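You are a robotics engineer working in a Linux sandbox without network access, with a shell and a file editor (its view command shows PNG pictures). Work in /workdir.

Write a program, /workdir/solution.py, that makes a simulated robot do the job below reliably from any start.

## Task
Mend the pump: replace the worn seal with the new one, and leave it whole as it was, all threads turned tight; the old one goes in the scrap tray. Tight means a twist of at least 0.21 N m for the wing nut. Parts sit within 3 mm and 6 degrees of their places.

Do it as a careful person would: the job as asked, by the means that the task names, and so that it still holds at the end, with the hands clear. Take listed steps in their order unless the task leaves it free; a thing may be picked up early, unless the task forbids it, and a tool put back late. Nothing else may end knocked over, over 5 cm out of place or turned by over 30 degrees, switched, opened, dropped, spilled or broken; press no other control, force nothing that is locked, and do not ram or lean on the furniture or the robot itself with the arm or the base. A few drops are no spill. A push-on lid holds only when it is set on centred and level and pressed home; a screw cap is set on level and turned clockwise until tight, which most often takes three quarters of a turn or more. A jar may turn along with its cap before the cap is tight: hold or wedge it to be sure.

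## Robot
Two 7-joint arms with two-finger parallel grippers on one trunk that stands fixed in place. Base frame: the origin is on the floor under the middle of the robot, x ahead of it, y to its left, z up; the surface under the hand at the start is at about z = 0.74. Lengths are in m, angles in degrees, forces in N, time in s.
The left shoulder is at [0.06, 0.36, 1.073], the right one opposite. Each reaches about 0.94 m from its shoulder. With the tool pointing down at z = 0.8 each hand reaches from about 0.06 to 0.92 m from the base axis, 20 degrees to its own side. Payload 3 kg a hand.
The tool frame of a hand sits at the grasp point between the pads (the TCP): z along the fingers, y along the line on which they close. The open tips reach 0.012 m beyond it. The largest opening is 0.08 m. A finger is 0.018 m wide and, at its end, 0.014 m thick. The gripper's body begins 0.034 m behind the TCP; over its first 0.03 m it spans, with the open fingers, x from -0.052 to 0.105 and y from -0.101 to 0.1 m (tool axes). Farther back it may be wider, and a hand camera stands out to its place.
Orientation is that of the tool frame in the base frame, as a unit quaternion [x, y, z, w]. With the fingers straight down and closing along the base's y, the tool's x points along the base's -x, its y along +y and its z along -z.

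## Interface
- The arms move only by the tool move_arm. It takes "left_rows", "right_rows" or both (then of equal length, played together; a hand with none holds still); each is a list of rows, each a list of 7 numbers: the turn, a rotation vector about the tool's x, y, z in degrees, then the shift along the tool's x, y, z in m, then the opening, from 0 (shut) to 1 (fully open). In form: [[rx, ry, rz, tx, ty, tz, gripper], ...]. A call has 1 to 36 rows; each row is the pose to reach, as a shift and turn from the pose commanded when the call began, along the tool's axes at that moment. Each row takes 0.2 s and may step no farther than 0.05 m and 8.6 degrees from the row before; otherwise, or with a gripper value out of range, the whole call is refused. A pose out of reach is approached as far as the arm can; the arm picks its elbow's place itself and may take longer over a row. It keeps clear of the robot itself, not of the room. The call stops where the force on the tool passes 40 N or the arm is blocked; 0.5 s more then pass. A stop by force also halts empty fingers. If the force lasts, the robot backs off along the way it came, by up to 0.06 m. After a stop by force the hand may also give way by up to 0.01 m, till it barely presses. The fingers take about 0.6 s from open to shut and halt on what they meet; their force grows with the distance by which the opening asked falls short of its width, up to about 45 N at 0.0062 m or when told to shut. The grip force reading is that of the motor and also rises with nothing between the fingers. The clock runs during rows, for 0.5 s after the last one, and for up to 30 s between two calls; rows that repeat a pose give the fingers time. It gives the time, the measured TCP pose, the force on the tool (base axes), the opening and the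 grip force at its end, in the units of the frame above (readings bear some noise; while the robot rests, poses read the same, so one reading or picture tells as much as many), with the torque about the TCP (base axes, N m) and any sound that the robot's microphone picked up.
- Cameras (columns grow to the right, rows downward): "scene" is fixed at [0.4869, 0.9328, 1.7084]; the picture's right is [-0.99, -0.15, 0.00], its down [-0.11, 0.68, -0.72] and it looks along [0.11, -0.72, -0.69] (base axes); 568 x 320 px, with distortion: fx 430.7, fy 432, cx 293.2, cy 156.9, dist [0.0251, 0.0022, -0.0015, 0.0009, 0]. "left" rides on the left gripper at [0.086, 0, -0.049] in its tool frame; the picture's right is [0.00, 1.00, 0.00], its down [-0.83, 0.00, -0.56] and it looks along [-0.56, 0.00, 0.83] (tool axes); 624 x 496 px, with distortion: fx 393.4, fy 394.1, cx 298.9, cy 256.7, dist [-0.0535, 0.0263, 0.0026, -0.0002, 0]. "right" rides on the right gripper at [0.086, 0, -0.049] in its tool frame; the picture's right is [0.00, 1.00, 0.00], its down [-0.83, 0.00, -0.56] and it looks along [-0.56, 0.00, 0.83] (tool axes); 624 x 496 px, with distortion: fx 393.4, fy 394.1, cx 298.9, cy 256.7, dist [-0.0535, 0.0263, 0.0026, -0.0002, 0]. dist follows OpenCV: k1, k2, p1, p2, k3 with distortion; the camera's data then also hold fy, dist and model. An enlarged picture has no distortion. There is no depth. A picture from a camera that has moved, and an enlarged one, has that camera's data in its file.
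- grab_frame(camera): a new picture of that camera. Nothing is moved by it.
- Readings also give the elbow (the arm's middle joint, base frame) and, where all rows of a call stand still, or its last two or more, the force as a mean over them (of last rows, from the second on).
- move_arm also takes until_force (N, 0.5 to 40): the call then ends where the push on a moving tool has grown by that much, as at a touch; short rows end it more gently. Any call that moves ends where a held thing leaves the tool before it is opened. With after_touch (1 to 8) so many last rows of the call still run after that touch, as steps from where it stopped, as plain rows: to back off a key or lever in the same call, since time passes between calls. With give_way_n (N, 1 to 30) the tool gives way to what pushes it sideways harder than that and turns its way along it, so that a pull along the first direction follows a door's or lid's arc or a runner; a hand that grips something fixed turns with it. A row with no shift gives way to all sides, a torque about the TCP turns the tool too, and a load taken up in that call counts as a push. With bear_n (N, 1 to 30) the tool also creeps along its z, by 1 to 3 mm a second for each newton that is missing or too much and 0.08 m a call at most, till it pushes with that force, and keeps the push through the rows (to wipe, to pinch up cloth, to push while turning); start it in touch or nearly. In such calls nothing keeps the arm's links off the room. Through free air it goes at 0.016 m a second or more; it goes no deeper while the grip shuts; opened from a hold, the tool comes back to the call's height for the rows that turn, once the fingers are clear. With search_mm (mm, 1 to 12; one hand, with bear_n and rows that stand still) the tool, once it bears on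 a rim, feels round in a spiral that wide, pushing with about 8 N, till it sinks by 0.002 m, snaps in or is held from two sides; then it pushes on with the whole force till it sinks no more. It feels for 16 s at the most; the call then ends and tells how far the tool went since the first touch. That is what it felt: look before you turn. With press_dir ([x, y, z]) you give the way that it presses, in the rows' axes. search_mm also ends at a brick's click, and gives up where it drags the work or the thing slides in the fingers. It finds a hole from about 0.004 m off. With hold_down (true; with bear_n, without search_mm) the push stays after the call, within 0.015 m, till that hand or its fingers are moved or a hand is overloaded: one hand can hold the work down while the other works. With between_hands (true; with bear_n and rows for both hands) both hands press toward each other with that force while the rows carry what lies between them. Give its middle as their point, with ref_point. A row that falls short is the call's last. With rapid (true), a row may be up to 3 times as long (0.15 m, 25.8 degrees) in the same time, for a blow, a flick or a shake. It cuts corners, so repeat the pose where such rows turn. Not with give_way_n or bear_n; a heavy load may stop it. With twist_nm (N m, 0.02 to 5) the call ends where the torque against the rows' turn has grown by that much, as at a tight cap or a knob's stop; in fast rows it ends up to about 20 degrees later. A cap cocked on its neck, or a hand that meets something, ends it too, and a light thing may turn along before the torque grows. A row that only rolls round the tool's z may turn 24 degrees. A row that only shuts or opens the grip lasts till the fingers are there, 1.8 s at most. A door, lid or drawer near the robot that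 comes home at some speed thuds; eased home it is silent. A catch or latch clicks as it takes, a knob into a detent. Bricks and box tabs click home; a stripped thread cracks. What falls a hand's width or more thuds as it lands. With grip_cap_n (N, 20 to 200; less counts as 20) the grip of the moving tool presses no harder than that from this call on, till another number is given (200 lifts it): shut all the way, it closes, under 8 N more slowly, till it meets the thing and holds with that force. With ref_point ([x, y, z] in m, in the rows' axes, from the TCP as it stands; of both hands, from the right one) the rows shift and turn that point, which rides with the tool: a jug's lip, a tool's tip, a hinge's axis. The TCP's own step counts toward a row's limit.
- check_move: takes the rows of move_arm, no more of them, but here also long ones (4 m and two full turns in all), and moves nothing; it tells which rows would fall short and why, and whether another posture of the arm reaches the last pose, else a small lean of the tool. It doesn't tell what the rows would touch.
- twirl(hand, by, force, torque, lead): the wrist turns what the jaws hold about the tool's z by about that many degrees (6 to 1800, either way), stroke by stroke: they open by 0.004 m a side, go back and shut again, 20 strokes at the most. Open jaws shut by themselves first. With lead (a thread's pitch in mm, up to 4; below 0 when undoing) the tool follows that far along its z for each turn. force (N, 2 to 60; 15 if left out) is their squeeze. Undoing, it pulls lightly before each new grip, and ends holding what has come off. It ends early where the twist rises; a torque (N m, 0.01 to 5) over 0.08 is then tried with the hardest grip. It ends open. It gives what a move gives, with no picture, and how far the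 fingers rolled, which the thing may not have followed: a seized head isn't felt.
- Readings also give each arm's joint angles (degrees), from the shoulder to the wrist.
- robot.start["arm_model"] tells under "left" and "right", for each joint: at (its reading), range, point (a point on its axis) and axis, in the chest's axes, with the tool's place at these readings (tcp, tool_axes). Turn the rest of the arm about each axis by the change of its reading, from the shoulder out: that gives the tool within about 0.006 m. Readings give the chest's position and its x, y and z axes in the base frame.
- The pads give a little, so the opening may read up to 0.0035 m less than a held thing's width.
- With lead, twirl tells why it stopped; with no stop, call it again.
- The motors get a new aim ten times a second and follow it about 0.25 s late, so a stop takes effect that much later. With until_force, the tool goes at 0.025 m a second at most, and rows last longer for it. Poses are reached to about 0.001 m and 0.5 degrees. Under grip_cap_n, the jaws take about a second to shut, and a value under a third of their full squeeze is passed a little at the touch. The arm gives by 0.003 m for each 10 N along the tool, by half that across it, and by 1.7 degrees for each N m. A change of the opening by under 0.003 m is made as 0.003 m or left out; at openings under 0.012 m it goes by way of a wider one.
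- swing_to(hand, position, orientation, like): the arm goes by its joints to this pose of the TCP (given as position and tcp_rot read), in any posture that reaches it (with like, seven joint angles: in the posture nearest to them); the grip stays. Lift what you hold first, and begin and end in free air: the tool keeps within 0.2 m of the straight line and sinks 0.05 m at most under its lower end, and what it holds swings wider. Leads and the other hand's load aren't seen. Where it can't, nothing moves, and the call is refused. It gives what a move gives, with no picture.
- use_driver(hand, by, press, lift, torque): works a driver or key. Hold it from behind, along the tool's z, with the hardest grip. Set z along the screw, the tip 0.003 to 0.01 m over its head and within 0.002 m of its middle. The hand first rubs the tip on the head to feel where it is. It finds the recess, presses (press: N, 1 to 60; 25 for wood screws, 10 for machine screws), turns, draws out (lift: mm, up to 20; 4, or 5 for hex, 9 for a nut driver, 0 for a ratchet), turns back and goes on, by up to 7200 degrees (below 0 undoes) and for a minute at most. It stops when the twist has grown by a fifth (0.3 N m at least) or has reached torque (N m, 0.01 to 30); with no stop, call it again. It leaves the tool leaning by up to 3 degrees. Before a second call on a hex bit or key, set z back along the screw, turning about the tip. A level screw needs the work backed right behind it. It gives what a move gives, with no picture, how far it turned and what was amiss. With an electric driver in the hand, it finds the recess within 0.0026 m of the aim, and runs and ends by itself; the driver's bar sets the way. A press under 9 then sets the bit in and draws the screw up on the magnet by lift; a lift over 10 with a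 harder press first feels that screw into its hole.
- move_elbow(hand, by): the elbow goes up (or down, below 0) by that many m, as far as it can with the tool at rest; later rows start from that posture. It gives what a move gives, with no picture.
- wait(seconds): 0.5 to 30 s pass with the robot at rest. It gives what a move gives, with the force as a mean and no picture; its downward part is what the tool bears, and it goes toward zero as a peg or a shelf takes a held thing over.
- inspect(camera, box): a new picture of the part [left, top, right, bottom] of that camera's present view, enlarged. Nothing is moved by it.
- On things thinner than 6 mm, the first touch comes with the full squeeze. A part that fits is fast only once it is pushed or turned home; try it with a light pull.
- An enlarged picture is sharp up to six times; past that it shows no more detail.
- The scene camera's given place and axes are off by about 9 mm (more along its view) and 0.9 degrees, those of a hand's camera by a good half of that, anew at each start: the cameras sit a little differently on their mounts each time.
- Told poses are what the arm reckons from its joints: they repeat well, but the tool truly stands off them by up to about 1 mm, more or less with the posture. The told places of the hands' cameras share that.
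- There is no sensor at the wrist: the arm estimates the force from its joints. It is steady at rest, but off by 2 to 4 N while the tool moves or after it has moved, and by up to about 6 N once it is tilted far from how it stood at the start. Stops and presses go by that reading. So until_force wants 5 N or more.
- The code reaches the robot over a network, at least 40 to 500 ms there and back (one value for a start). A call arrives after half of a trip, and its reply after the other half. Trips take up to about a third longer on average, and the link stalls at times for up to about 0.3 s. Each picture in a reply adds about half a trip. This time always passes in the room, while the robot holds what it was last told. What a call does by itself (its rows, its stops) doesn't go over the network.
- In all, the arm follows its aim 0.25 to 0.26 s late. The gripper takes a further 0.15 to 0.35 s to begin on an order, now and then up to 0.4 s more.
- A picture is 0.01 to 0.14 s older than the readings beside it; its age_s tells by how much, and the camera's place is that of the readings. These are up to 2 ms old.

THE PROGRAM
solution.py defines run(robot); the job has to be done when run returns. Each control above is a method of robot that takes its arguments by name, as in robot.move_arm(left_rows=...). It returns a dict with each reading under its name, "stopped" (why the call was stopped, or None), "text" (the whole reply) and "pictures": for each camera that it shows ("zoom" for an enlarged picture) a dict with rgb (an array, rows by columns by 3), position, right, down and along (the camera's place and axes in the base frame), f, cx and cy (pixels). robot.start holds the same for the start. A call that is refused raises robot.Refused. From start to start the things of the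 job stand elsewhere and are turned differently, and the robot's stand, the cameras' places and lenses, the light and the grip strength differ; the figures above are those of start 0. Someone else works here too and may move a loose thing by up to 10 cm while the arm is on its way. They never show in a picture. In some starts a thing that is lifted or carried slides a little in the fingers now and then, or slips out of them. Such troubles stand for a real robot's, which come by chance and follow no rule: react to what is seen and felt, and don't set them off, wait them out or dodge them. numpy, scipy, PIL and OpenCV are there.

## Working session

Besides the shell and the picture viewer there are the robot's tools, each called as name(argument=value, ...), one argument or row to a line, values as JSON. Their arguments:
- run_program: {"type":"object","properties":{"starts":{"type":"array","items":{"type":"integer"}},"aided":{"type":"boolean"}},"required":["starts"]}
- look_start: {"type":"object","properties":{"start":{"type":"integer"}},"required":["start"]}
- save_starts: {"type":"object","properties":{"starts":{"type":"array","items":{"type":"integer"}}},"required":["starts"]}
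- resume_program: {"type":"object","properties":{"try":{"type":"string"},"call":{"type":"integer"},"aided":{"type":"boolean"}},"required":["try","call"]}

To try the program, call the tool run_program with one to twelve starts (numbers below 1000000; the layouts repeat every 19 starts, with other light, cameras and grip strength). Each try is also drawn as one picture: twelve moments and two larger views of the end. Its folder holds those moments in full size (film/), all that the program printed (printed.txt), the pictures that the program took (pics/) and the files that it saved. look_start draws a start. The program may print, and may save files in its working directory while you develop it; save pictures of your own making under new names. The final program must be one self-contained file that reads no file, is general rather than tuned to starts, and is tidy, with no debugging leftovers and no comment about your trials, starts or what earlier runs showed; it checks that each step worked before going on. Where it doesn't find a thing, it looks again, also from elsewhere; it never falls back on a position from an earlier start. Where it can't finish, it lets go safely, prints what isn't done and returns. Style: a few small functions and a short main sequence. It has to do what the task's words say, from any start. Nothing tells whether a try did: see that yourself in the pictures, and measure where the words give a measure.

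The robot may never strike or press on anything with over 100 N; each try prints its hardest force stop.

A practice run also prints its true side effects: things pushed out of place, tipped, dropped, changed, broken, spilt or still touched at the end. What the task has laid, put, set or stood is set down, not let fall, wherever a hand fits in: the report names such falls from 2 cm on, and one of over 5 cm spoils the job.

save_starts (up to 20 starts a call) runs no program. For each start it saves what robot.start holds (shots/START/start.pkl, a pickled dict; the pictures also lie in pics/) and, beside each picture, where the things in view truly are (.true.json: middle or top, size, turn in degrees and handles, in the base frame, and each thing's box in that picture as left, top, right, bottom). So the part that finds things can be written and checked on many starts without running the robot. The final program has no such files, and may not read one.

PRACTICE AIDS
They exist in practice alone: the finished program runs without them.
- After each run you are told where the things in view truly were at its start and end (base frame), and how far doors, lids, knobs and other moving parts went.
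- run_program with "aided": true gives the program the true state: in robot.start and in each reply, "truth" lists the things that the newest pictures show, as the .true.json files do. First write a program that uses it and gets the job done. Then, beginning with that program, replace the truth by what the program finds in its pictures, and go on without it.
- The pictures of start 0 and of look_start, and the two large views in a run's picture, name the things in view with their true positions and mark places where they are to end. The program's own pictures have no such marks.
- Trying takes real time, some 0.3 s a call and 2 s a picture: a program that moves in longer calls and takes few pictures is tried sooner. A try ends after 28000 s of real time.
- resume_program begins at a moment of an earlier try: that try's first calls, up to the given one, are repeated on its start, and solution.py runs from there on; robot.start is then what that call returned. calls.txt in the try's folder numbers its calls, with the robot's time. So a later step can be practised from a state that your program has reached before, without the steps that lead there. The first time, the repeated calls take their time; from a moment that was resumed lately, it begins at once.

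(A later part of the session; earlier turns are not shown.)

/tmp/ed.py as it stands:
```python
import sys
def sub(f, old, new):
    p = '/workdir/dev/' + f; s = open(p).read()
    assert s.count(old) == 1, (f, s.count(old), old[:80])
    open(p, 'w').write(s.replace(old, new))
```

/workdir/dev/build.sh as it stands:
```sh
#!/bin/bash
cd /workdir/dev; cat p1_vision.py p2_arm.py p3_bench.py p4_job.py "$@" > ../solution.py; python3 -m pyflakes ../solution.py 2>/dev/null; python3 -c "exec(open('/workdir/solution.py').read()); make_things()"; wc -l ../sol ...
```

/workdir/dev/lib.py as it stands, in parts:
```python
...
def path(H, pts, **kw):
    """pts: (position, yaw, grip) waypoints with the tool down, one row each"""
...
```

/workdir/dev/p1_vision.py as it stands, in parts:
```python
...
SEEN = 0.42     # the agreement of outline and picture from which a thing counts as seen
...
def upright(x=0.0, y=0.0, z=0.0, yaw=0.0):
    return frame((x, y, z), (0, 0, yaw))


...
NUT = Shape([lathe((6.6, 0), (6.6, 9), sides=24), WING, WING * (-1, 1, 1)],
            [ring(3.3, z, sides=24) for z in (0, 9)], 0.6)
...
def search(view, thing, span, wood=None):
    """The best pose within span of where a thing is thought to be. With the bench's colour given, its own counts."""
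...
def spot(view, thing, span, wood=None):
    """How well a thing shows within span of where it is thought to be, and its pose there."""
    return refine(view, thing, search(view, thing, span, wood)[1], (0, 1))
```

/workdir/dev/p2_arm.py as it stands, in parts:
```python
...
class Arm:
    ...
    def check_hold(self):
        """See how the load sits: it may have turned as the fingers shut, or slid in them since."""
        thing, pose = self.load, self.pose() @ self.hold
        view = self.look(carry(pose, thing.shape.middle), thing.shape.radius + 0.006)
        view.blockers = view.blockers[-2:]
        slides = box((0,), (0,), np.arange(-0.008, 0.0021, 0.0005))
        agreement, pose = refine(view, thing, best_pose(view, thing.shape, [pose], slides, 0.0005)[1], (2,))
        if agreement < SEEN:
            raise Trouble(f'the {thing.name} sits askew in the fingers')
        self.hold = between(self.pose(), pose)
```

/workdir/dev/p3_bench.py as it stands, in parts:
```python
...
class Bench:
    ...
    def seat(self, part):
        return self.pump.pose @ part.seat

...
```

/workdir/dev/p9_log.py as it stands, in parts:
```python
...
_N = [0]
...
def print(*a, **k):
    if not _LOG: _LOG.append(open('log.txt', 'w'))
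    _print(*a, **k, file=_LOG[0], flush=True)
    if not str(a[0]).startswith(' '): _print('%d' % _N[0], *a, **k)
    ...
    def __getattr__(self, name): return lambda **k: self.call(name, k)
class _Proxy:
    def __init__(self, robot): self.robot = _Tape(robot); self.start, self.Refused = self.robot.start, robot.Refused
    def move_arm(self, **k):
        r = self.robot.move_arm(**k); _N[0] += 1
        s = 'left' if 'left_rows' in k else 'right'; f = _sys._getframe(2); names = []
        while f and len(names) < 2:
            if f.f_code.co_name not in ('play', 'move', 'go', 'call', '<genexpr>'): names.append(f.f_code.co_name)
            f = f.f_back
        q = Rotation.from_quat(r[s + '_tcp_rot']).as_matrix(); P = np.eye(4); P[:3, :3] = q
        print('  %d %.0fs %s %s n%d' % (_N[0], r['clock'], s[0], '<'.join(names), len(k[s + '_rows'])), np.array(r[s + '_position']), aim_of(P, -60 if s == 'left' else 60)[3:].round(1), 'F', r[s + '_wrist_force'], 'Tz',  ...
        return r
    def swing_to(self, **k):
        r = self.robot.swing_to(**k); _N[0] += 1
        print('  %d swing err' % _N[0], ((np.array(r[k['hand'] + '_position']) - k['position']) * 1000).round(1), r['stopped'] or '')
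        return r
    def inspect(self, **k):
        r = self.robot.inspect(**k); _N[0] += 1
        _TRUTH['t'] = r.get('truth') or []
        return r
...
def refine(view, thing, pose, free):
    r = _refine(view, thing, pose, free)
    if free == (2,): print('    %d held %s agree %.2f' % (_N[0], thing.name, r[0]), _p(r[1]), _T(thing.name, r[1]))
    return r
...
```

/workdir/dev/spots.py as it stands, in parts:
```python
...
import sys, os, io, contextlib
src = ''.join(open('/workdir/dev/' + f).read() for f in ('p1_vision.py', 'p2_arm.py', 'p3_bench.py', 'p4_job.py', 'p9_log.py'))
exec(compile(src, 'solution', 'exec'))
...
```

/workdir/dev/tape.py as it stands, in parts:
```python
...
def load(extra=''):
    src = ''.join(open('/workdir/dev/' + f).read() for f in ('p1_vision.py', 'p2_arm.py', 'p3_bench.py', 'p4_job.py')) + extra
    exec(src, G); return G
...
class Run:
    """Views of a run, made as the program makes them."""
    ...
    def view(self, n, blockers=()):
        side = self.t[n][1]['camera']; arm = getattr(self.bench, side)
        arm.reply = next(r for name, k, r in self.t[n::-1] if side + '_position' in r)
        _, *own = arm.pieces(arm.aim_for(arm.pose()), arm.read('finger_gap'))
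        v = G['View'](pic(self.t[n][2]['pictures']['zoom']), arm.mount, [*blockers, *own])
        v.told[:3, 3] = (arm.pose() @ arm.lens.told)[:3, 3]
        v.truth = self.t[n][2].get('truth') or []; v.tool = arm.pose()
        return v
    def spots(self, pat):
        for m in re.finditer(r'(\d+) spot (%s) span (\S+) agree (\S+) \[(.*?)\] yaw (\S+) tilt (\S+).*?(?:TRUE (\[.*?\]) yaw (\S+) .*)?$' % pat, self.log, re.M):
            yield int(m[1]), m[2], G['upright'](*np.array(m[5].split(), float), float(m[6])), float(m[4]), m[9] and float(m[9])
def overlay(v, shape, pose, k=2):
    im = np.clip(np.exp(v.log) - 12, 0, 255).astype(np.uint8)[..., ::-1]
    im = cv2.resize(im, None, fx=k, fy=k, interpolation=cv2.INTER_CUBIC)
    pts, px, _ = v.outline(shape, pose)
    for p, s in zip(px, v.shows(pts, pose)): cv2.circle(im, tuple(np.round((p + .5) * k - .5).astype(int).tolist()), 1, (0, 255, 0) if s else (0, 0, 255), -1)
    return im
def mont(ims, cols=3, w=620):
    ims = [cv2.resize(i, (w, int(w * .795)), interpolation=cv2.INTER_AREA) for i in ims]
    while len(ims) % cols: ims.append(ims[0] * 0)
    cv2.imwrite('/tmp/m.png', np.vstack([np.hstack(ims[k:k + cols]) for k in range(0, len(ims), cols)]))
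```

```bash
cd /workdir; for s in 2 3 17 10 15 6; do echo "== $s"; grep -A1 " held " runs/038_start$s/log.txt | grep -v '^--' | awk '/ held /{printf "%s %s %s | ", $1, $3 $4, $0 ~ /agree/ ? gensub(/.*agree ([0-9.]+).*/, "\\1", 1) : ""} /hold changed/{print gensub(/.*changed/, "", 1)}'; done 2>&1 | head -60; grep -B6 -A3 "Trying again" runs/038_start2/log.txt | cut -c1-170;  grep -B14 -A3 "Trying again" runs/038_start15/log.txt | cut -c1-170
```

```text
== 2
184 newseal 0.43 |  [ 0.   0.  -0.3] yaw 0.0
199 impelleragree 0.57 |  [ 0.   -0.    0.46] yaw -0.0
214 retaineragree 0.54 |  [ 0.   -0.    0.05] yaw 0.0
236 casingagree 0.61 |  [-0.    0.   -0.25] yaw -0.6
251 wingnut 0.51 |  [ 0.   -0.   -0.44] yaw 0.0
299 wingnut 0.43 |  [-0.   -0.   -0.32] yaw -1.9
359 wingnut 0.51 |  [ 0.   -0.   -0.41] yaw 0.4
== 3
196 newseal 0.51 |  [-0.   -0.   -0.65] yaw 0.0
211 impelleragree 0.59 |  [0.   0.   0.82] yaw -0.1
226 retaineragree 0.46 |  [0.  0.  0.5] yaw -0.0
247 casingagree 0.50 |  [ 0.   -0.    0.47] yaw -1.5
262 wingnut 0.52 |  [0.   0.   0.47] yaw 0.6
320 wingnut 0.60 |  [-0.   -0.   -1.19] yaw 0.1
371 wingnut 0.45 |  [-0.   0.  -0.1] yaw 0.5
== 17
200 newseal 0.51 |  [-0.   -0.   -0.55] yaw -0.0
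215 impelleragree 0.55 |  [-0.  -0.   0.9] yaw -0.2
230 retaineragree 0.57 |  [-0.   0.  -0.3] yaw -0.0
249 casingagree 0.57 |  [0.   0.   0.03] yaw -1.2
264 wingnut 0.59 |  [-0.01  0.   -0.96] yaw -0.5
314 wingnut 0.66 |  [ 0.   -0.   -0.11] yaw 0.1
364 wingnut 0.47 |  [0.   0.   0.69] yaw 0.7
== 10
190 newseal 0.54 |  [-0.    0.   -0.64] yaw 0.0
205 impelleragree 0.61 |  [-0.    0.    0.79] yaw -0.3
220 retaineragree 0.47 |  [ 0.   -0.    0.62] yaw 0.0
241 casingagree 0.54 |  [ 0.    0.   -0.33] yaw -1.8
256 wingnut 0.43 |  [-0.    0.   -0.17] yaw -0.2
305 wingnut 0.48 |  [ 0.   -0.    0.37] yaw 0.9
359 wingnut 0.47 |  [-0.  -0.   0.2] yaw 0.2
== 15
200 newseal 0.42 | 219 newseal 0.45 |  [ 0.   -0.   -0.29] yaw 0.0
234 impelleragree 0.50 |  [0.  0.  0.6] yaw -0.2
249 retaineragree 0.50 |  [ 0.   0.  -0.7] yaw -0.0
273 casingagree 0.62 |  [-0.    0.   -0.06] yaw -0.2
288 wingnut 0.54 |  [-0.    0.   -0.08] yaw -0.0
339 wingnut 0.58 |  [-0.   -0.   -0.22] yaw 0.1
391 wingnut 0.46 |  [ 0.   -0.    0.35] yaw 0.6
== 6
175 newseal 0.52 |  [ 0.   0.  -0.8] yaw 0.0
190 impelleragree 0.54 |  [ 0.  -0.   0.5] yaw -0.1
205 retaineragree 0.52 |  [ 0.    0.   -0.13] yaw 0.0
229 casingagree 0.60 |  [-0.    0.   -0.38] yaw -1.8
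244 wingnut 0.50 |  [-0.   0.  -0.4] yaw 0.5
292 wingnut 0.56 |  [ 0.   -0.   -0.32] yaw 0.6
340 wingnut 0.42 |  [ 0.   -0.    0.02] yaw 0.9
  60 183s l let_go<set_down n3 [0.4445 0.2494 0.8034] [  0.    0.2 -19.8] F [-0.6, 1.4, -0.7] Tz 0.04 gap 0.017  
    61 spot wing nut 1 span 0.008 agree 0.58 [0.4447 0.249  0.7398] yaw 159.8 tilt 0 moved [ 0.  -0.1  0. ] TRUE [0.445, 0.25, 0.748] yaw -20.0 tilt 0
  62 186s l travel<unscrew n8 [0.6031 0.1627 0.8818] [-0.1  0.   0. ] F [-1.1, 0.4, -0.5] Tz 0.01 gap 0.017  
    63 spot wing nut 2 span 0.008 agree 0.74 [0.6036 0.1631 0.8178] yaw 90.1 tilt 0 moved [ 0.4 -0.1  0. ] TRUE [0.603, 0.164, 0.826] yaw -90.0 tilt 0
  64 191s l travel<take n16 [0.604  0.1631 0.8816] [ -0.1   0.2 -89.8] F [-0.8, 0.9, -1.4] Tz -0.02 gap 0.017  
    65 spot wing nut 2 span 0.008 agree 0.26 [0.6046 0.1629 0.8178] yaw 83.4 tilt 0 moved [ 1.1 -0.1  0. ] TRUE [0.603, 0.164, 0.826] yaw -90.0 tilt 0
Trying again: the wing nut 2 is not where it was
  65 hunt wing nut 2 from [0.6036 0.1631 0.8178] yaw 90.1 tilt 0
  66 196s l travel<lookout n16 [0.5282 0.1628 0.9894] [-0.1  0.1 -0.1] F [-0.7, 1.1, -0.7] Tz 0.1 gap 0.08  
    68 scan wing nut 2 span 0.12 tiles 1: 0.65 [0.6011 0.1634 0.8208] yaw 90.5 tilt 1;
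  187 546s l travel<set_down n36 [0.5046 0.0087 0.7763] [  7.   18.9 -20. ] F [-0.7, -2.4, 2.0] Tz -0.03 gap 0.0223  
  188 548s l lower<set_down n8 [0.505  0.0092 0.7588] [  7.   18.9 -20.1] F [0.6, -1.0, 3.9] Tz 0.16 gap 0.0223  
  189 549s l grip<let_go n2 [0.5051 0.0092 0.7578] [  7.   18.9 -20.1] F [1.1, -1.3, 1.5] Tz 0.15 gap 0.0334  
  190 550s l let_go<set_down n3 [0.5211 0.003  0.8047] [  7.   18.9 -20.1] F [-0.9, -1.0, 1.0] Tz 0.0 gap 0.0334  
    191 spot new seal span 0.008 agree 0.88 [0.5048 0.0084 0.7399] yaw 179.9 tilt 0 moved [-0.1 -0.8  0. ] TRUE [0.505, 0.009, 0.747] yaw -52.0 tilt 0
  192 553s l travel<take n6 [0.505  0.0087 0.8062] [  0.1   0.1 -20. ] F [0.3, -0.2, 1.7] Tz 0.09 gap 0.0334  
    193 spot new seal span 0.008 agree 0.78 [0.504  0.009  0.7399] yaw 179.9 tilt 0 moved [-0.8  0.6  0. ] TRUE [0.505, 0.009, 0.747] yaw -52.0 tilt 0
  194 554s l settle<take n2 [0.5034 0.009  0.778 ] [  0.2   0.2 -20. ] F [0.2, 0.3, 2.9] Tz 0.03 gap 0.0334  
  195 swing err [ 0.2 -0.2 -0.4] 
  196 558s l lower<take n9 [0.5046 0.009  0.7561] [  0.1   0.1 -20. ] F [-0.6, 0.6, 0.5] Tz 0.17 gap 0.0334  
  197 559s l grip<take n2 [0.5046 0.0089 0.7562] [  0.1   0.1 -20. ] F [-0.4, 0.3, 0.5] Tz 0.16 gap 0.0226  
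  198 560s l pick<fetch n3 [0.5041 0.0087 0.7816] [  0.1   0.1 -20. ] F [0.2, 1.0, 0.7] Tz -0.15 gap 0.0226  
  199 564s l travel<bring n16 [0.7246 0.1088 0.8577] [  0.1  -0.1 -20. ] F [0.3, 1.9, 1.9] Tz 0.07 gap 0.0226  
    200 held new seal agree 0.42 [0.7246 0.1088 0.841 ] yaw 180.0 tilt 0 TRUE [0.725, 0.109, 0.848] yaw -52.0 tilt 0
Trying again: the new seal sits askew in the fingers
  201 569s l travel<set_down n16 [0.4848 0.109  0.7743] [  0.    0.1 -20. ] F [0.2, 0.0, 1.2] Tz 0.01 gap 0.0226  
  202 571s l lower<set_down n8 [0.4851 0.1085 0.7562] [  0.    0.1 -20. ] F [1.1, -0.5, 3.9] Tz 0.18 gap 0.0226  
  203 572s l grip<let_go n2 [0.4851 0.1085 0.7562] [  0.    0.1 -20. ] F [1.4, -0.3, 2.2] Tz 0.18 gap 0.0336  
```

```bash
cd /workdir; cat > /tmp/a.py <<'E'
import sys; sys.path.insert(0,'/workdir/dev')
from tape import *
globals().update(load())
ims=[]
def held(R):
    for m in re.finditer(r'(\d+) held (.*?) agree (\S+) \[(.*?)\] yaw (\S+)', R.log):
        yield int(m[1]), m[2], upright(*np.array(m[4].split(), float), float(m[5])), float(m[3])
for run, ns in (('038_start15', (200, 234, 249, 273)), ('038_start6', (340,)), ('038_start10', (220, 256)), ('038_start2', (299,))):
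    R = Run(run); b = R.bench
    for n, name, pose, ag in held(R):
        if n in ns:
            im = overlay(R.view(n), b.things[name].shape, pose, 1.5)
            cv2.putText(im, f'{run} {n} {ag}', (10, 40), 0, 1.2, (255, 255, 255), 2); ims.append(im)
R = Run('038_start2'); b = R.bench
cas = replace(b.things['casing'], pose=b.seat(b.things['casing']))
for n, name, pose, ag, ty in R.spots('wing nut 2'):
    if n == 65: ims.append(overlay(R.view(n, [b.pump, cas]), NUT, pose, 1.5))
mont(ims, 3, 620)
E
python3 /tmp/a.py
```

```text
(no output)
```

View /tmp/m.png

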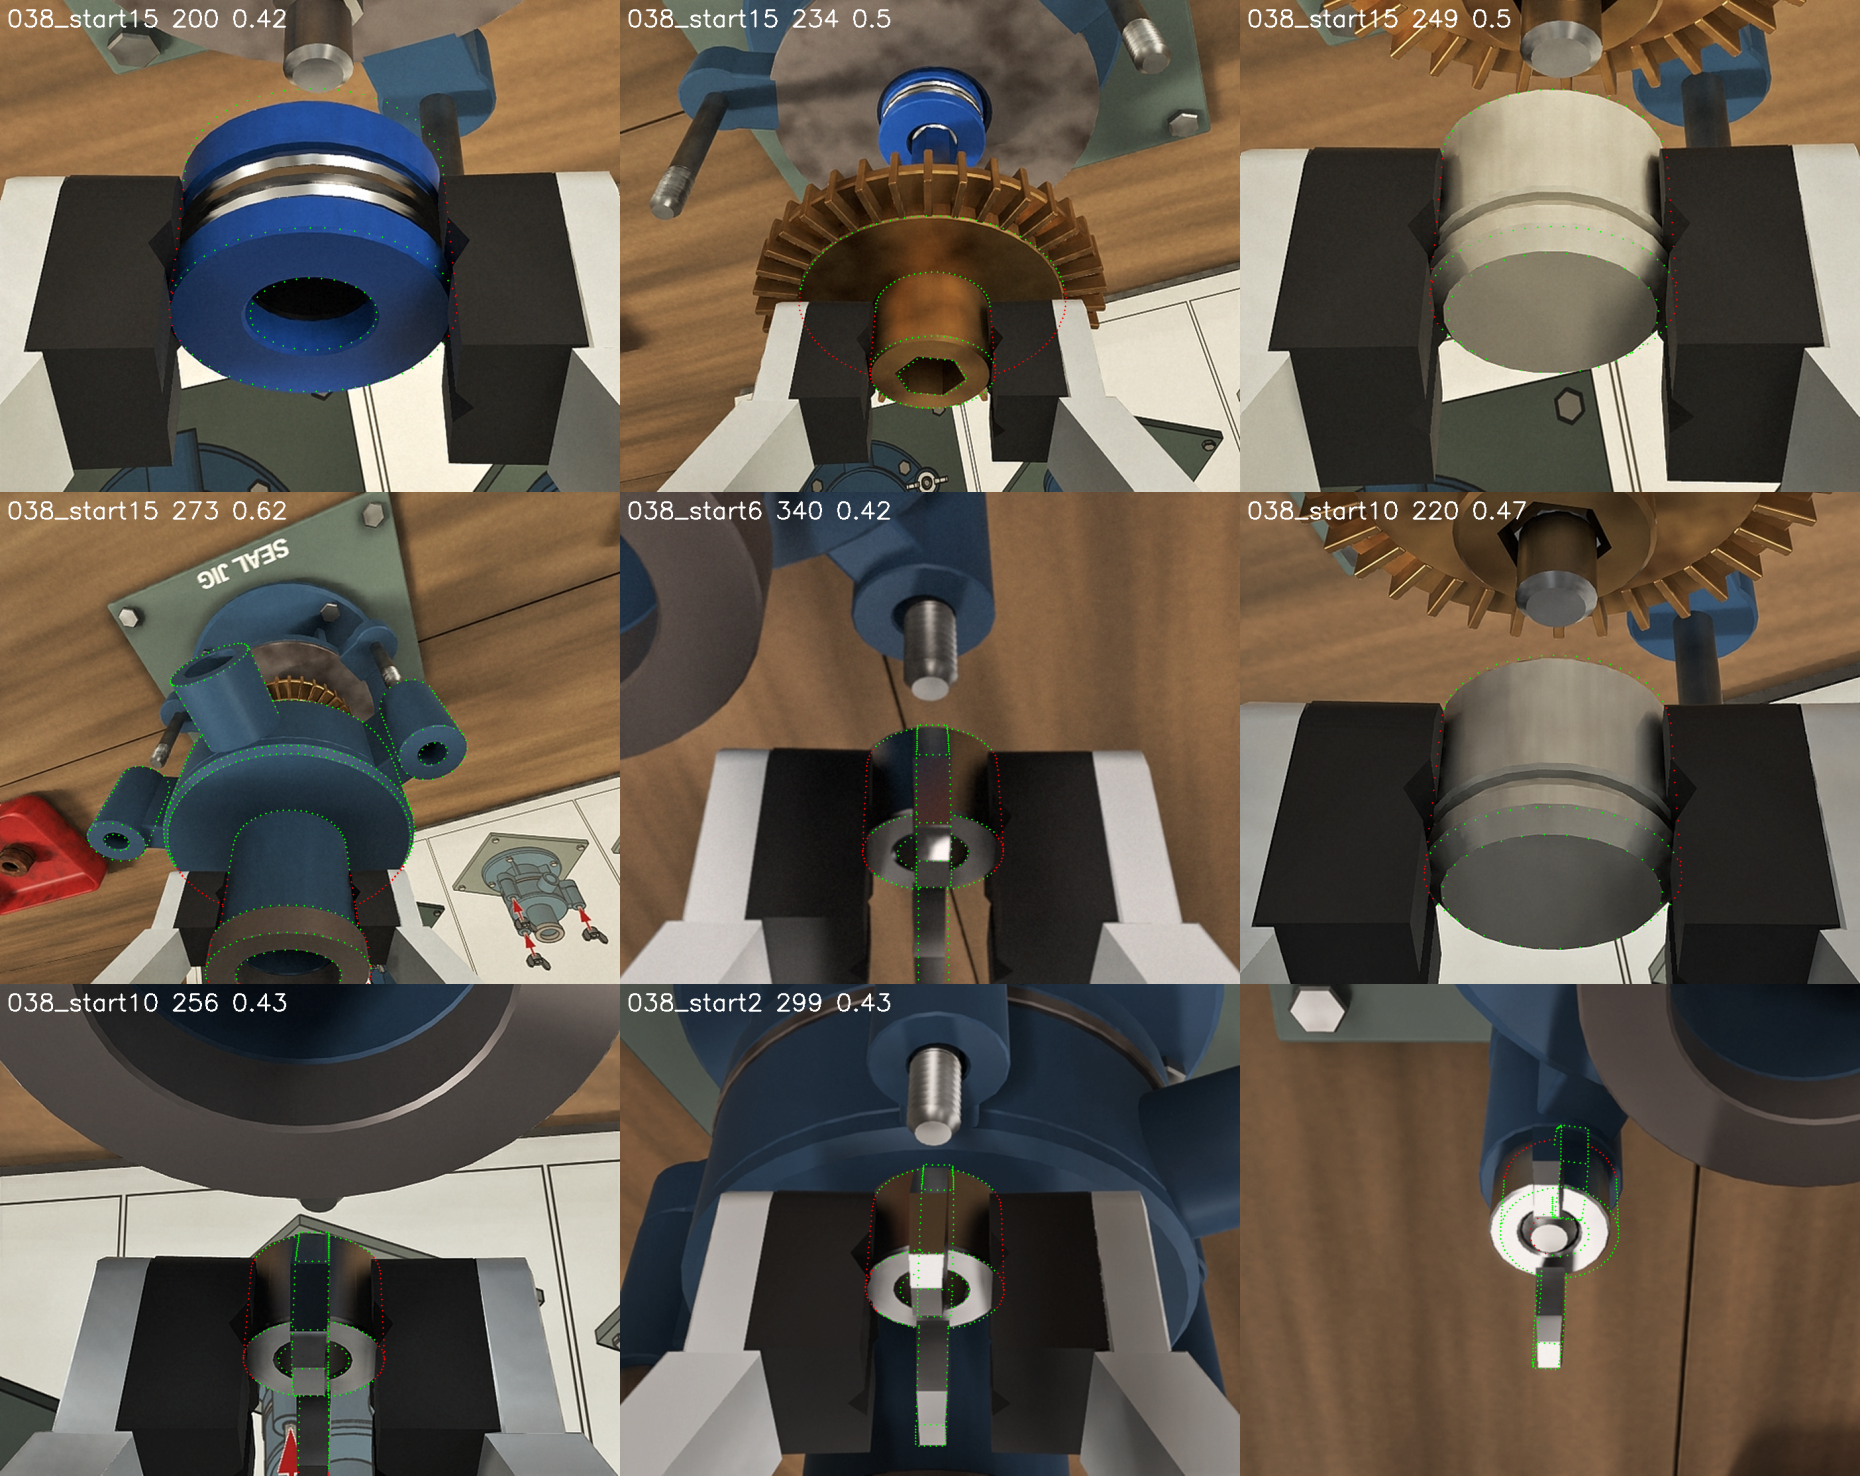

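```bash
cd /workdir/dev; cat > /tmp/a.py <<'E'
import sys; sys.path.insert(0, '/tmp')
from ed import sub
sub('p1_vision.py', """    return refine(view, thing, search(view, thing, span, wood)[1], (0, 1))
""", """    starts = (search(view, thing, span, wood)[1], thing.pose)
    return max((refine(view, thing, start, (0, 1)) for start in starts[:1 + (wood is None)]), key=lambda find: find[0])
""")
sub('p2_arm.py', "        if agreement < SEEN:", "        if agreement < SEEN - 0.1:")
sub('p9_log.py', """        r = self.robot.move_arm(**k); _N[0] += 1
""", """        r = _inject(self.robot, k) or self.robot.move_arm(**k); _N[0] += 1
""")
sub('p9_log.py', "class _Proxy:", '''INJECT = {}
_RNG = []
def _inject(robot, k):
    """Open the fingers in the middle of a carry, as a stand-in for a slip."""
    f = _sys._getframe(2)
    while f and f.f_code.co_name != 'travel': f = f.f_back
    if not f or not f.f_locals['arm'].load: return None
    arm = f.f_locals['arm']; name = arm.load.name.rstrip(' 123')
    if not _RNG: _RNG.append(np.random.default_rng(int(np.asarray(robot.start['pictures']['left']['rgb'])[::7, ::7].sum())))
    rng = _RNG[0]; key = arm.side + '_rows'; rows = [list(r) for r in k[key]]
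    p, left = INJECT.get(name, (0, 0))
    if rng.random() >= p or left == 0 or len(rows) < 7: return None
    INJECT[name] = (p, left - 1)
    at = int(rng.integers(0, len(rows) - 4)); rows = rows[:at + 5]
    for row in rows[at:]: row[6] = (arm.load.width + 0.007) / 0.08
    r = robot.move_arm(**{key: rows}); _N[0] += 1
    print('inject %s at row %d of %d' % (arm.load.name, at, len(k[key])), np.round(r[arm.side + '_position'], 3), r.get('heard') or '')
    r = robot.move_arm(**{key: [[0, 0, 0, 0, 0, 0, 0]] * 2})
    return {**r, 'stopped': 'injected'}
class _Proxy:''')
E
python3 /tmp/a.py; echo "INJECT = {'wing nut': (.25, 2), 'casing': (.3, 1), 'retainer': (.5, 2), 'impeller': (.4, 1), 'worn seal': (.6, 2), 'new seal': (.6, 2)}" > inj.py; ./build.sh p9_log.py inj.py
```

```text
1320 ../solution.py
```

run_program(
  starts=[5,7,8,11,12,18],
  aided=true,
)

```text
start 5: the program ran to its end; ended at 1021 s after 498 calls; force stops 0; side effects: none; picture: runs/039_start5/film.png
truly, at the start (base frame, m): new seal middle [0.511, 0.159, 0.747], turned 53.0 degrees; three eared casing middle [0.626, 0.21, 0.823], turned -90.0 degrees; impeller retainer middle [0.625, 0.21, 0.828], turned -90.0 degrees; wing nut middle [0.676, 0.21, 0.826], turned -90.0 degrees; wing nut middle [0.603, 0.256, 0.826], turned -90.0 degrees; wing nut middle [0.603, 0.164, 0.826], turned -90.0 degrees; scrap top [0.62, -0.009, 0.744], turned 46.0 degrees; scrap tray middle [0.62, -0.009, 0.751], turned 46.0 degrees
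truly, at the end (base frame, m): new seal middle [0.535, -0.031, 0.747], turned -19.0 degrees; vaned impeller middle [0.484, 0.011, 0.749], turned -91.0 degrees; three eared casing middle [0.446, 0.45, 0.771], turned -91.0 degrees; impeller retainer middle [0.445, 0.19, 0.747], turned -89.0 degrees; wing nut middle [0.605, 0.39, 0.748], turned -20.0 degrees; wing nut middle [0.445, 0.25, 0.748], turned -20.0 degrees; wing nut middle [0.492, 0.14, 0.746], turned -144.0 degrees; worn seal middle [0.622, -0.007, 0.751], turned -92.0 degrees; scrap top [0.62, -0.009, 0.744], turned 46.0 degrees
83 inject wing nut 2 at row 6 of 17 [0.494 0.114 0.779] 
84 Trying again: the wing nut 2 left the fingers
110 found wing nut 2 [492. 141. 746.] tilt 89 in 26 calls TRUE [0.492, 0.14, 0.746] yaw -144.0 tilt 90
198 inject new seal at row 7 of 14 [0.625 0.211 0.858] 
199 Trying again: the new seal left the fingers
496 Stopped because the new seal is nowhere to be seen. Not done: slide_on new seal; slide_on impeller; press_on retainer; slide_on casing; screw_on wing nut 3; screw_on wing nut 2; screw_on wing nut 1

start 7: the program ran to its end; ended at 1512 s after 651 calls; force stops 0; side effects: none; picture: runs/039_start7/film.png
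truly, at the start (base frame, m): new seal middle [0.772, 0.233, 0.747], turned 15.0 degrees; three eared casing middle [0.726, 0.11, 0.823], turned -90.0 degrees; wing nut middle [0.776, 0.11, 0.826], turned -90.0 degrees; wing nut middle [0.703, 0.156, 0.826], turned -90.0 degrees; wing nut middle [0.703, 0.064, 0.826], turned -90.0 degrees; scrap top [0.785, -0.14, 0.744], turned -90.0 degrees
truly, at the end (base frame, m): new seal middle [0.725, 0.11, 0.796], turned -26.0 degrees; three eared casing middle [0.726, 0.11, 0.823], turned -91.0 degrees; wing nut middle [0.719, 0.25, 0.748], turned -15.0 degrees; wing nut middle [0.544, 0.15, 0.748], turned -19.0 degrees; wing nut middle [0.543, 0.068, 0.748], turned -11.0 degrees; worn seal middle [0.785, -0.141, 0.751], turned -72.0 degrees; scrap top [0.785, -0.14, 0.744], turned -90.0 degrees
 5 calls TRUE [0.416, 0.07, 0.749] yaw 71.0 tilt 90
317 Trying again: the left hand did not get to its aim: out of reach
322 found retainer [415.  69. 750.] tilt 90 in 5 calls TRUE [0.416, 0.07, 0.749] yaw 71.0 tilt 90
338 found retainer [425.  69. 746.] tilt 0 in 5 calls TRUE [0.426, 0.07, 0.747] yaw 122.0 tilt 0
347 Trying again: the retainer sits askew in the fingers
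357 found retainer [544. 209. 746.] tilt 0 in 5 calls TRUE [0.544, 0.21, 0.747] yaw 123.0 tilt 0
366 Trying again: the retainer sits askew in the fingers
391 found retainer [544. 208. 746.] tilt 0 in 20 calls TRUE [0.544, 0.21, 0.747] yaw 124.0 tilt 0
400 Trying again: the retainer sits askew in the fingers
426 found retainer [545. 208. 746.] tilt 0 in 21 calls TRUE [0.545, 0.21, 0.747] yaw 137.0 tilt 0
460 Trying again: the left hand did not get to its aim: out of reach
480 found wing nut 3 [719. 248. 748.] tilt 0 in 20 calls TRUE [0.719, 0.25, 0.748] yaw -15.0 tilt 0
481 Trying again: the left hand did not get to its aim: out of reach
510 found wing nut 3 [719. 248. 748.] tilt 0 in 29 calls TRUE [0.719, 0.25, 0.748] yaw -15.0 tilt 0
512 Trying again: the left hand did not get to its aim: out of reach
535 found wing nut 3 [719. 248. 748.] tilt 0 in 23 calls TRUE [0.719, 0.25, 0.748] yaw -15.0 tilt 0
537 Trying again: the left hand did not get to its aim: out of reach
542 found wing nut 3 [718. 248. 748.] tilt 0 in 5 calls TRUE [0.719, 0.25, 0.748] yaw -15.0 tilt 0
544 Trying again: the left hand did not get to its aim: out of reach
568 found wing nut 3 [719. 248. 748.] tilt 0 in 24 calls TRUE [0.719, 0.25, 0.748] yaw -15.0 tilt 0
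570 Trying again: the left hand did not get to its aim: out of reach
590 found wing nut 3 [719. 248. 748.] tilt 0 in 20 calls TRUE [0.719, 0.25, 0.748] yaw -15.0 tilt 0
592 Trying again: the left hand did not get to its aim: out of reach
610 found wing nut 3 [718. 248. 748.] tilt 0 in 18 calls TRUE [0.719, 0.25, 0.748] yaw -15.0 tilt 0
612 Trying again: the left hand did not get to its aim: out of reach
628 found wing nut 3 [718. 248. 748.] tilt 0 in 16 calls TRUE [0.719, 0.25, 0.748] yaw -15.0 tilt 0
630 Trying again: the left hand did not get to its aim: out of reach
647 found wing nut 3 [718. 248. 748.] tilt 0 in 17 calls TRUE [0.719, 0.25, 0.748] yaw -15.0 tilt 0
649 Trying again: the left hand did not get to its aim: out of reach
649 Stopped because too many troubles with the wing nut 3. Not done: screw_on wing nut 3; screw_on wing nut 2; screw_on wing nut 1

start 8: the program ran to its end; ended at 644 s after 229 calls; force stops 0; side effects: none; picture: runs/039_start8/film.png
truly, at the start (base frame, m): new seal middle [0.677, -0.128, 0.747], turned 56.0 degrees; three eared casing middle [0.726, 0.01, 0.823], turned -90.0 degrees; wing nut middle [0.776, 0.01, 0.826], turned -90.0 degrees; wing nut middle [0.703, 0.056, 0.826], turned -90.0 degrees; wing nut middle [0.703, -0.036, 0.826], turned -90.0 degrees; scrap top [0.785, -0.24, 0.744], turned -90.0 degrees
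truly, at the end (base frame, m): new seal middle [0.677, -0.128, 0.747], turned 56.0 degrees; vaned impeller middle [0.524, -0.17, 0.749], turned -91.0 degrees; three eared casing middle [0.546, 0.25, 0.771], turned -92.0 degrees; impeller retainer middle [0.545, -0.09, 0.747], turned -90.0 degrees; wing nut middle [0.705, 0.19, 0.748], turned -20.0 degrees; wing nut middle [0.544, 0.05, 0.748], turned -20.0 degrees; wing nut middle [0.545, -0.03, 0.748], turned -20.0 degrees; worn seal middle [0.628, -0.015, 0.751], turned 179.0 degrees; scrap top [0.785, -0.24, 0.744], turned -90.0 degrees
160 inject worn seal at row 6 of 16 [0.55  0.011 0.782] 
161 Trying again: the worn seal left the fingers
168 found worn seal [623.  10. 747.] tilt 0 in 7 calls TRUE [0.622, 0.01, 0.747] yaw -91.0 tilt 0
176 inject worn seal at row 0 of 9 [0.531 0.011 0.782] 
177 Trying again: the worn seal left the fingers
192 found worn seal [628. -14. 752.] tilt 89 in 15 calls TRUE [0.628, -0.015, 0.751] yaw 179.0 tilt 90
192 Trying again: no hand can get at the worn seal
197 found worn seal [628. -14. 752.] tilt 90 in 5 calls TRUE [0.628, -0.015, 0.751] yaw 179.0 tilt 90
197 Trying again: no hand can get at the worn seal
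202 found worn seal [628. -14. 752.] tilt 90 in 5 calls TRUE [0.628, -0.015, 0.751] yaw 179.0 tilt 90
202 Trying again: no hand can get at the worn seal
207 found worn seal [628. -14. 752.] tilt 90 in 5 calls TRUE [0.628, -0.015, 0.751] yaw 179.0 tilt 90
207 Trying again: no hand can get at the worn seal
212 found worn seal [628. -14. 752.] tilt 90 in 5 calls TRUE [0.628, -0.015, 0.751] yaw 179.0 tilt 90
212 Trying again: no hand can get at the worn seal
217 found worn seal [628. -14. 752.] tilt 90 in 5 calls TRUE [0.628, -0.015, 0.751] yaw 179.0 tilt 90
217 Trying again: no hand can get at the worn seal
222 found worn seal [628. -14. 752.] tilt 91 in 5 calls TRUE [0.628, -0.015, 0.751] yaw 179.0 tilt 90
222 Trying again: no hand can get at the worn seal
227 found worn seal [628. -15. 752.] tilt 90 in 5 calls TRUE [0.628, -0.015, 0.751] yaw 179.0 tilt 90
227 Trying again: no hand can get at the worn seal
227 Stopped because too many troubles with the worn seal. Not done: scrap worn seal; slide_on new seal; slide_on impeller; press_on retainer; slide_on casing; screw_on wing nut 3; screw_on wing nut 2; screw_on wing nut 1

start 11: the program ran to its end; ended at 697 s after 349 calls; force stops 0; side effects: none; picture: runs/039_start11/film.png
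truly, at the start (base frame, m): new seal middle [0.657, 0.157, 0.747], turned 103.0 degrees; three eared casing middle [0.726, 0.01, 0.823], turned -90.0 degrees; wing nut middle [0.776, 0.01, 0.826], turned -90.0 degrees; wing nut middle [0.703, 0.056, 0.826], turned -90.0 degrees; wing nut middle [0.703, -0.036, 0.826], turned -90.0 degrees; scrap top [0.601, -0.11, 0.744], turned -14.0 degrees; scrap tray middle [0.601, -0.11, 0.751], turned -14.0 degrees
truly, at the end (base frame, m): new seal middle [0.657, 0.157, 0.747], turned 103.0 degrees; vaned impeller middle [0.539, -0.055, 0.762], turned -92.0 degrees; three eared casing middle [0.506, 0.25, 0.771], turned -91.0 degrees; impeller retainer middle [0.542, 0.113, 0.749], turned 66.0 degrees; wing nut middle [0.726, 0.19, 0.748], turned -20.0 degrees; wing nut middle [0.565, 0.05, 0.748], turned -8.0 degrees; wing nut middle [0.506, -0.01, 0.748], turned -20.0 degrees; worn seal middle [0.725, 0.01, 0.796], turned -92.0 degrees; scrap top [0.601, -0.11, 0.744], turned -14.0 degrees
57 inject wing nut 1 at row 14 of 19 [0.545 0.05  0.772] 
58 Trying again: the wing nut 1 left the fingers
81 found wing nut 1 [567.  50. 748.] tilt 0 in 23 calls TRUE [0.566, 0.05, 0.748] yaw -7.0 tilt 0
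153 inject retainer at row 5 of 15 [0.606 0.077 0.779] 
154 Trying again: the retainer left the fingers
159 found retainer [623.  64. 746.] tilt 179 in 5 calls TRUE [0.623, 0.064, 0.746] yaw 7.0 tilt 180
176 found retainer [543. 113. 749.] tilt 91 in 5 calls TRUE [0.542, 0.113, 0.749] yaw 66.0 tilt 90
187 inject impeller at row 11 of 18 [ 0.465 -0.09   0.786] 
188 Trying again: the impeller left the fingers
347 Stopped because the impeller is nowhere to be seen. Not done: remove impeller; scrap worn seal; slide_on new seal; slide_on impeller; press_on retainer; slide_on casing; screw_on wing nut 3; screw_on wing nut 2; screw_on wing nut 1

start 12: the program ran to its end; ended at 1509 s after 688 calls; force stops 0; side effects: none; picture: runs/039_start12/film.png
truly, at the start (base frame, m): new seal middle [0.655, -0.117, 0.747], turned -174.0 degrees; three eared casing middle [0.676, 0.01, 0.823], turned -90.0 degrees; wing nut middle [0.726, 0.01, 0.826], turned -90.0 degrees; wing nut middle [0.653, 0.056, 0.826], turned -90.0 degrees; wing nut middle [0.653, -0.036, 0.826], turned -90.0 degrees; scrap top [0.735, -0.24, 0.744], turned -90.0 degrees; scrap tray middle [0.735, -0.24, 0.751], turned -90.0 degrees
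truly, at the end (base frame, m): new seal middle [0.675, 0.01, 0.796], turned 120.0 degrees; three eared casing middle [0.676, 0.009, 0.823], turned -90.0 degrees; wing nut middle [0.726, 0.01, 0.826], turned -30.0 degrees; wing nut middle [0.622, 0.053, 0.754], turned 60.0 degrees; wing nut middle [0.653, -0.036, 0.826], turned 30.0 degrees; worn seal middle [0.737, -0.237, 0.751], turned -93.0 degrees; scrap top [0.735, -0.24, 0.744], turned -90.0 degrees
188 inject new seal at row 4 of 12 [ 0.672 -0.01   0.858] 
189 Trying again: the new seal left the fingers
202 found new seal [662. -80. 747.] tilt 0 in 13 calls TRUE [0.661, -0.081, 0.747] yaw -165.0 tilt 0
210 inject new seal at row 5 of 11 [ 0.595 -0.17   0.776] 
211 Trying again: the new seal left the fingers
229 found new seal [613. -99. 753.] tilt 90 in 18 calls TRUE [0.613, -0.099, 0.751] yaw 153.0 tilt 90
247 found new seal [ 607. -175.  753.] tilt 91 in 6 calls TRUE [0.607, -0.175, 0.751] yaw 70.0 tilt 90
257 Trying again: the new seal left the fingers
263 found new seal [ 562. -162.  747.] tilt 0 in 6 calls TRUE [0.561, -0.163, 0.747] yaw 117.0 tilt 0
390 inject wing nut 2 at row 6 of 17 [ 0.605 -0.033  0.84 ] 
391 Trying again: the wing nut 2 left the fingers
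396 found wing nut 2 [568. -32. 748.] tilt 0 in 5 calls TRUE [0.568, -0.033, 0.748] yaw 19.0 tilt 0
469 inject wing nut 1 at row 12 of 19 [0.653 0.057 0.851] 
470 Trying again: the wing nut 1 left the fingers
495 found wing nut 1 [622.  54. 755.] tilt 0 in 25 calls TRUE [0.622, 0.053, 0.754] yaw 60.0 tilt 0
495 Trying again: no hand can get at the wing nut 1
519 found wing nut 1 [622.  54. 755.] tilt 0 in 24 calls TRUE [0.622, 0.053, 0.754] yaw 60.0 tilt 0
519 Trying again: no hand can get at the wing nut 1
541 found wing nut 1 [622.  54. 755.] tilt 0 in 22 calls TRUE [0.622, 0.053, 0.754] yaw 60.0 tilt 0
541 Trying again: no hand can get at the wing nut 1
565 found wing nut 1 [622.  54. 755.] tilt 0 in 24 calls TRUE [0.622, 0.053, 0.754] yaw 60.0 tilt 0
565 Trying again: no hand can get at the wing nut 1
590 found wing nut 1 [622.  54. 754.] tilt 0 in 25 calls TRUE [0.622, 0.053, 0.754] yaw 60.0 tilt 0
590 Trying again: no hand can get at the wing nut 1
613 found wing nut 1 [622.  55. 755.] tilt 0 in 23 calls TRUE [0.622, 0.053, 0.754] yaw 60.0 tilt 0
613 Trying again: no hand can get at the wing nut 1
638 found wing nut 1 [622.  54. 755.] tilt 0 in 25 calls TRUE [0.622, 0.053, 0.754] yaw 60.0 tilt 0
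638 Trying again: no hand can get at the wing nut 1
662 found wing nut 1 [622.  54. 755.] tilt 0 in 24 calls TRUE [0.622, 0.053, 0.754] yaw 60.0 tilt 0
662 Trying again: no hand can get at the wing nut 1
686 found wing nut 1 [622.  54. 755.] tilt 1 in 24 calls TRUE [0.622, 0.053, 0.754] yaw 60.0 tilt 0
686 Trying again: no hand can get at the wing nut 1
686 Stopped because too many troubles with the wing nut 1. Not done: screw_on wing nut 1

start 18: the program ran to its end; ended at 789 s after 406 calls; force stops 0; side effects: none; picture: runs/039_start18/film.png
truly, at the start (base frame, m): new seal middle [0.712, 0.161, 0.747], turned -147.0 degrees; three eared casing middle [0.626, 0.11, 0.823], turned -90.0 degrees; wing nut middle [0.676, 0.11, 0.826], turned -90.0 degrees; wing nut middle [0.603, 0.156, 0.826], turned -90.0 degrees; wing nut middle [0.603, 0.064, 0.826], turned -90.0 degrees; scrap top [0.6, -0.091, 0.744], turned 92.0 degrees; scrap tray middle [0.6, -0.091, 0.751], turned 92.0 degrees
truly, at the end (base frame, m): new seal middle [0.712, 0.161, 0.747], turned -147.0 degrees; vaned impeller middle [0.467, 0.002, 0.75], turned -126.0 degrees; three eared casing middle [0.445, 0.35, 0.771], turned -99.0 degrees; impeller retainer middle [0.441, 0.009, 0.747], turned -83.0 degrees; wing nut middle [0.615, 0.267, 0.748], turned -17.0 degrees; wing nut middle [0.446, 0.15, 0.748], turned -19.0 degrees; wing nut middle [0.446, 0.07, 0.748], turned -19.0 degrees; worn seal middle [0.625, 0.11, 0.796], turned -90.0 degrees; scrap top [0.6, -0.091, 0.744], turned 92.0 degrees
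109 inject wing nut 3 at row 10 of 15 [0.606 0.29  0.772] 
110 Trying again: the wing nut 3 left the fingers
128 found wing nut 3 [617. 268. 748.] tilt 0 in 18 calls TRUE [0.615, 0.267, 0.748] yaw -17.0 tilt 0
136 inject casing at row 8 of 19 [0.502 0.276 0.815] 
137 Trying again: the casing left the fingers
142 found casing [527. 248. 771.] tilt 0 in 5 calls TRUE [0.526, 0.247, 0.771] yaw -96.0 tilt 0
177 inject impeller at row 3 of 17 [0.534 0.027 0.805] 
178 Trying again: the impeller left the fingers
404 Stopped because the impeller is nowhere to be seen. Not done: remove impeller; scrap worn seal; slide_on new seal; slide_on impeller; press_on retainer; slide_on casing; screw_on wing nut 3; screw_on wing nut 2; screw_on wing nut 1
```

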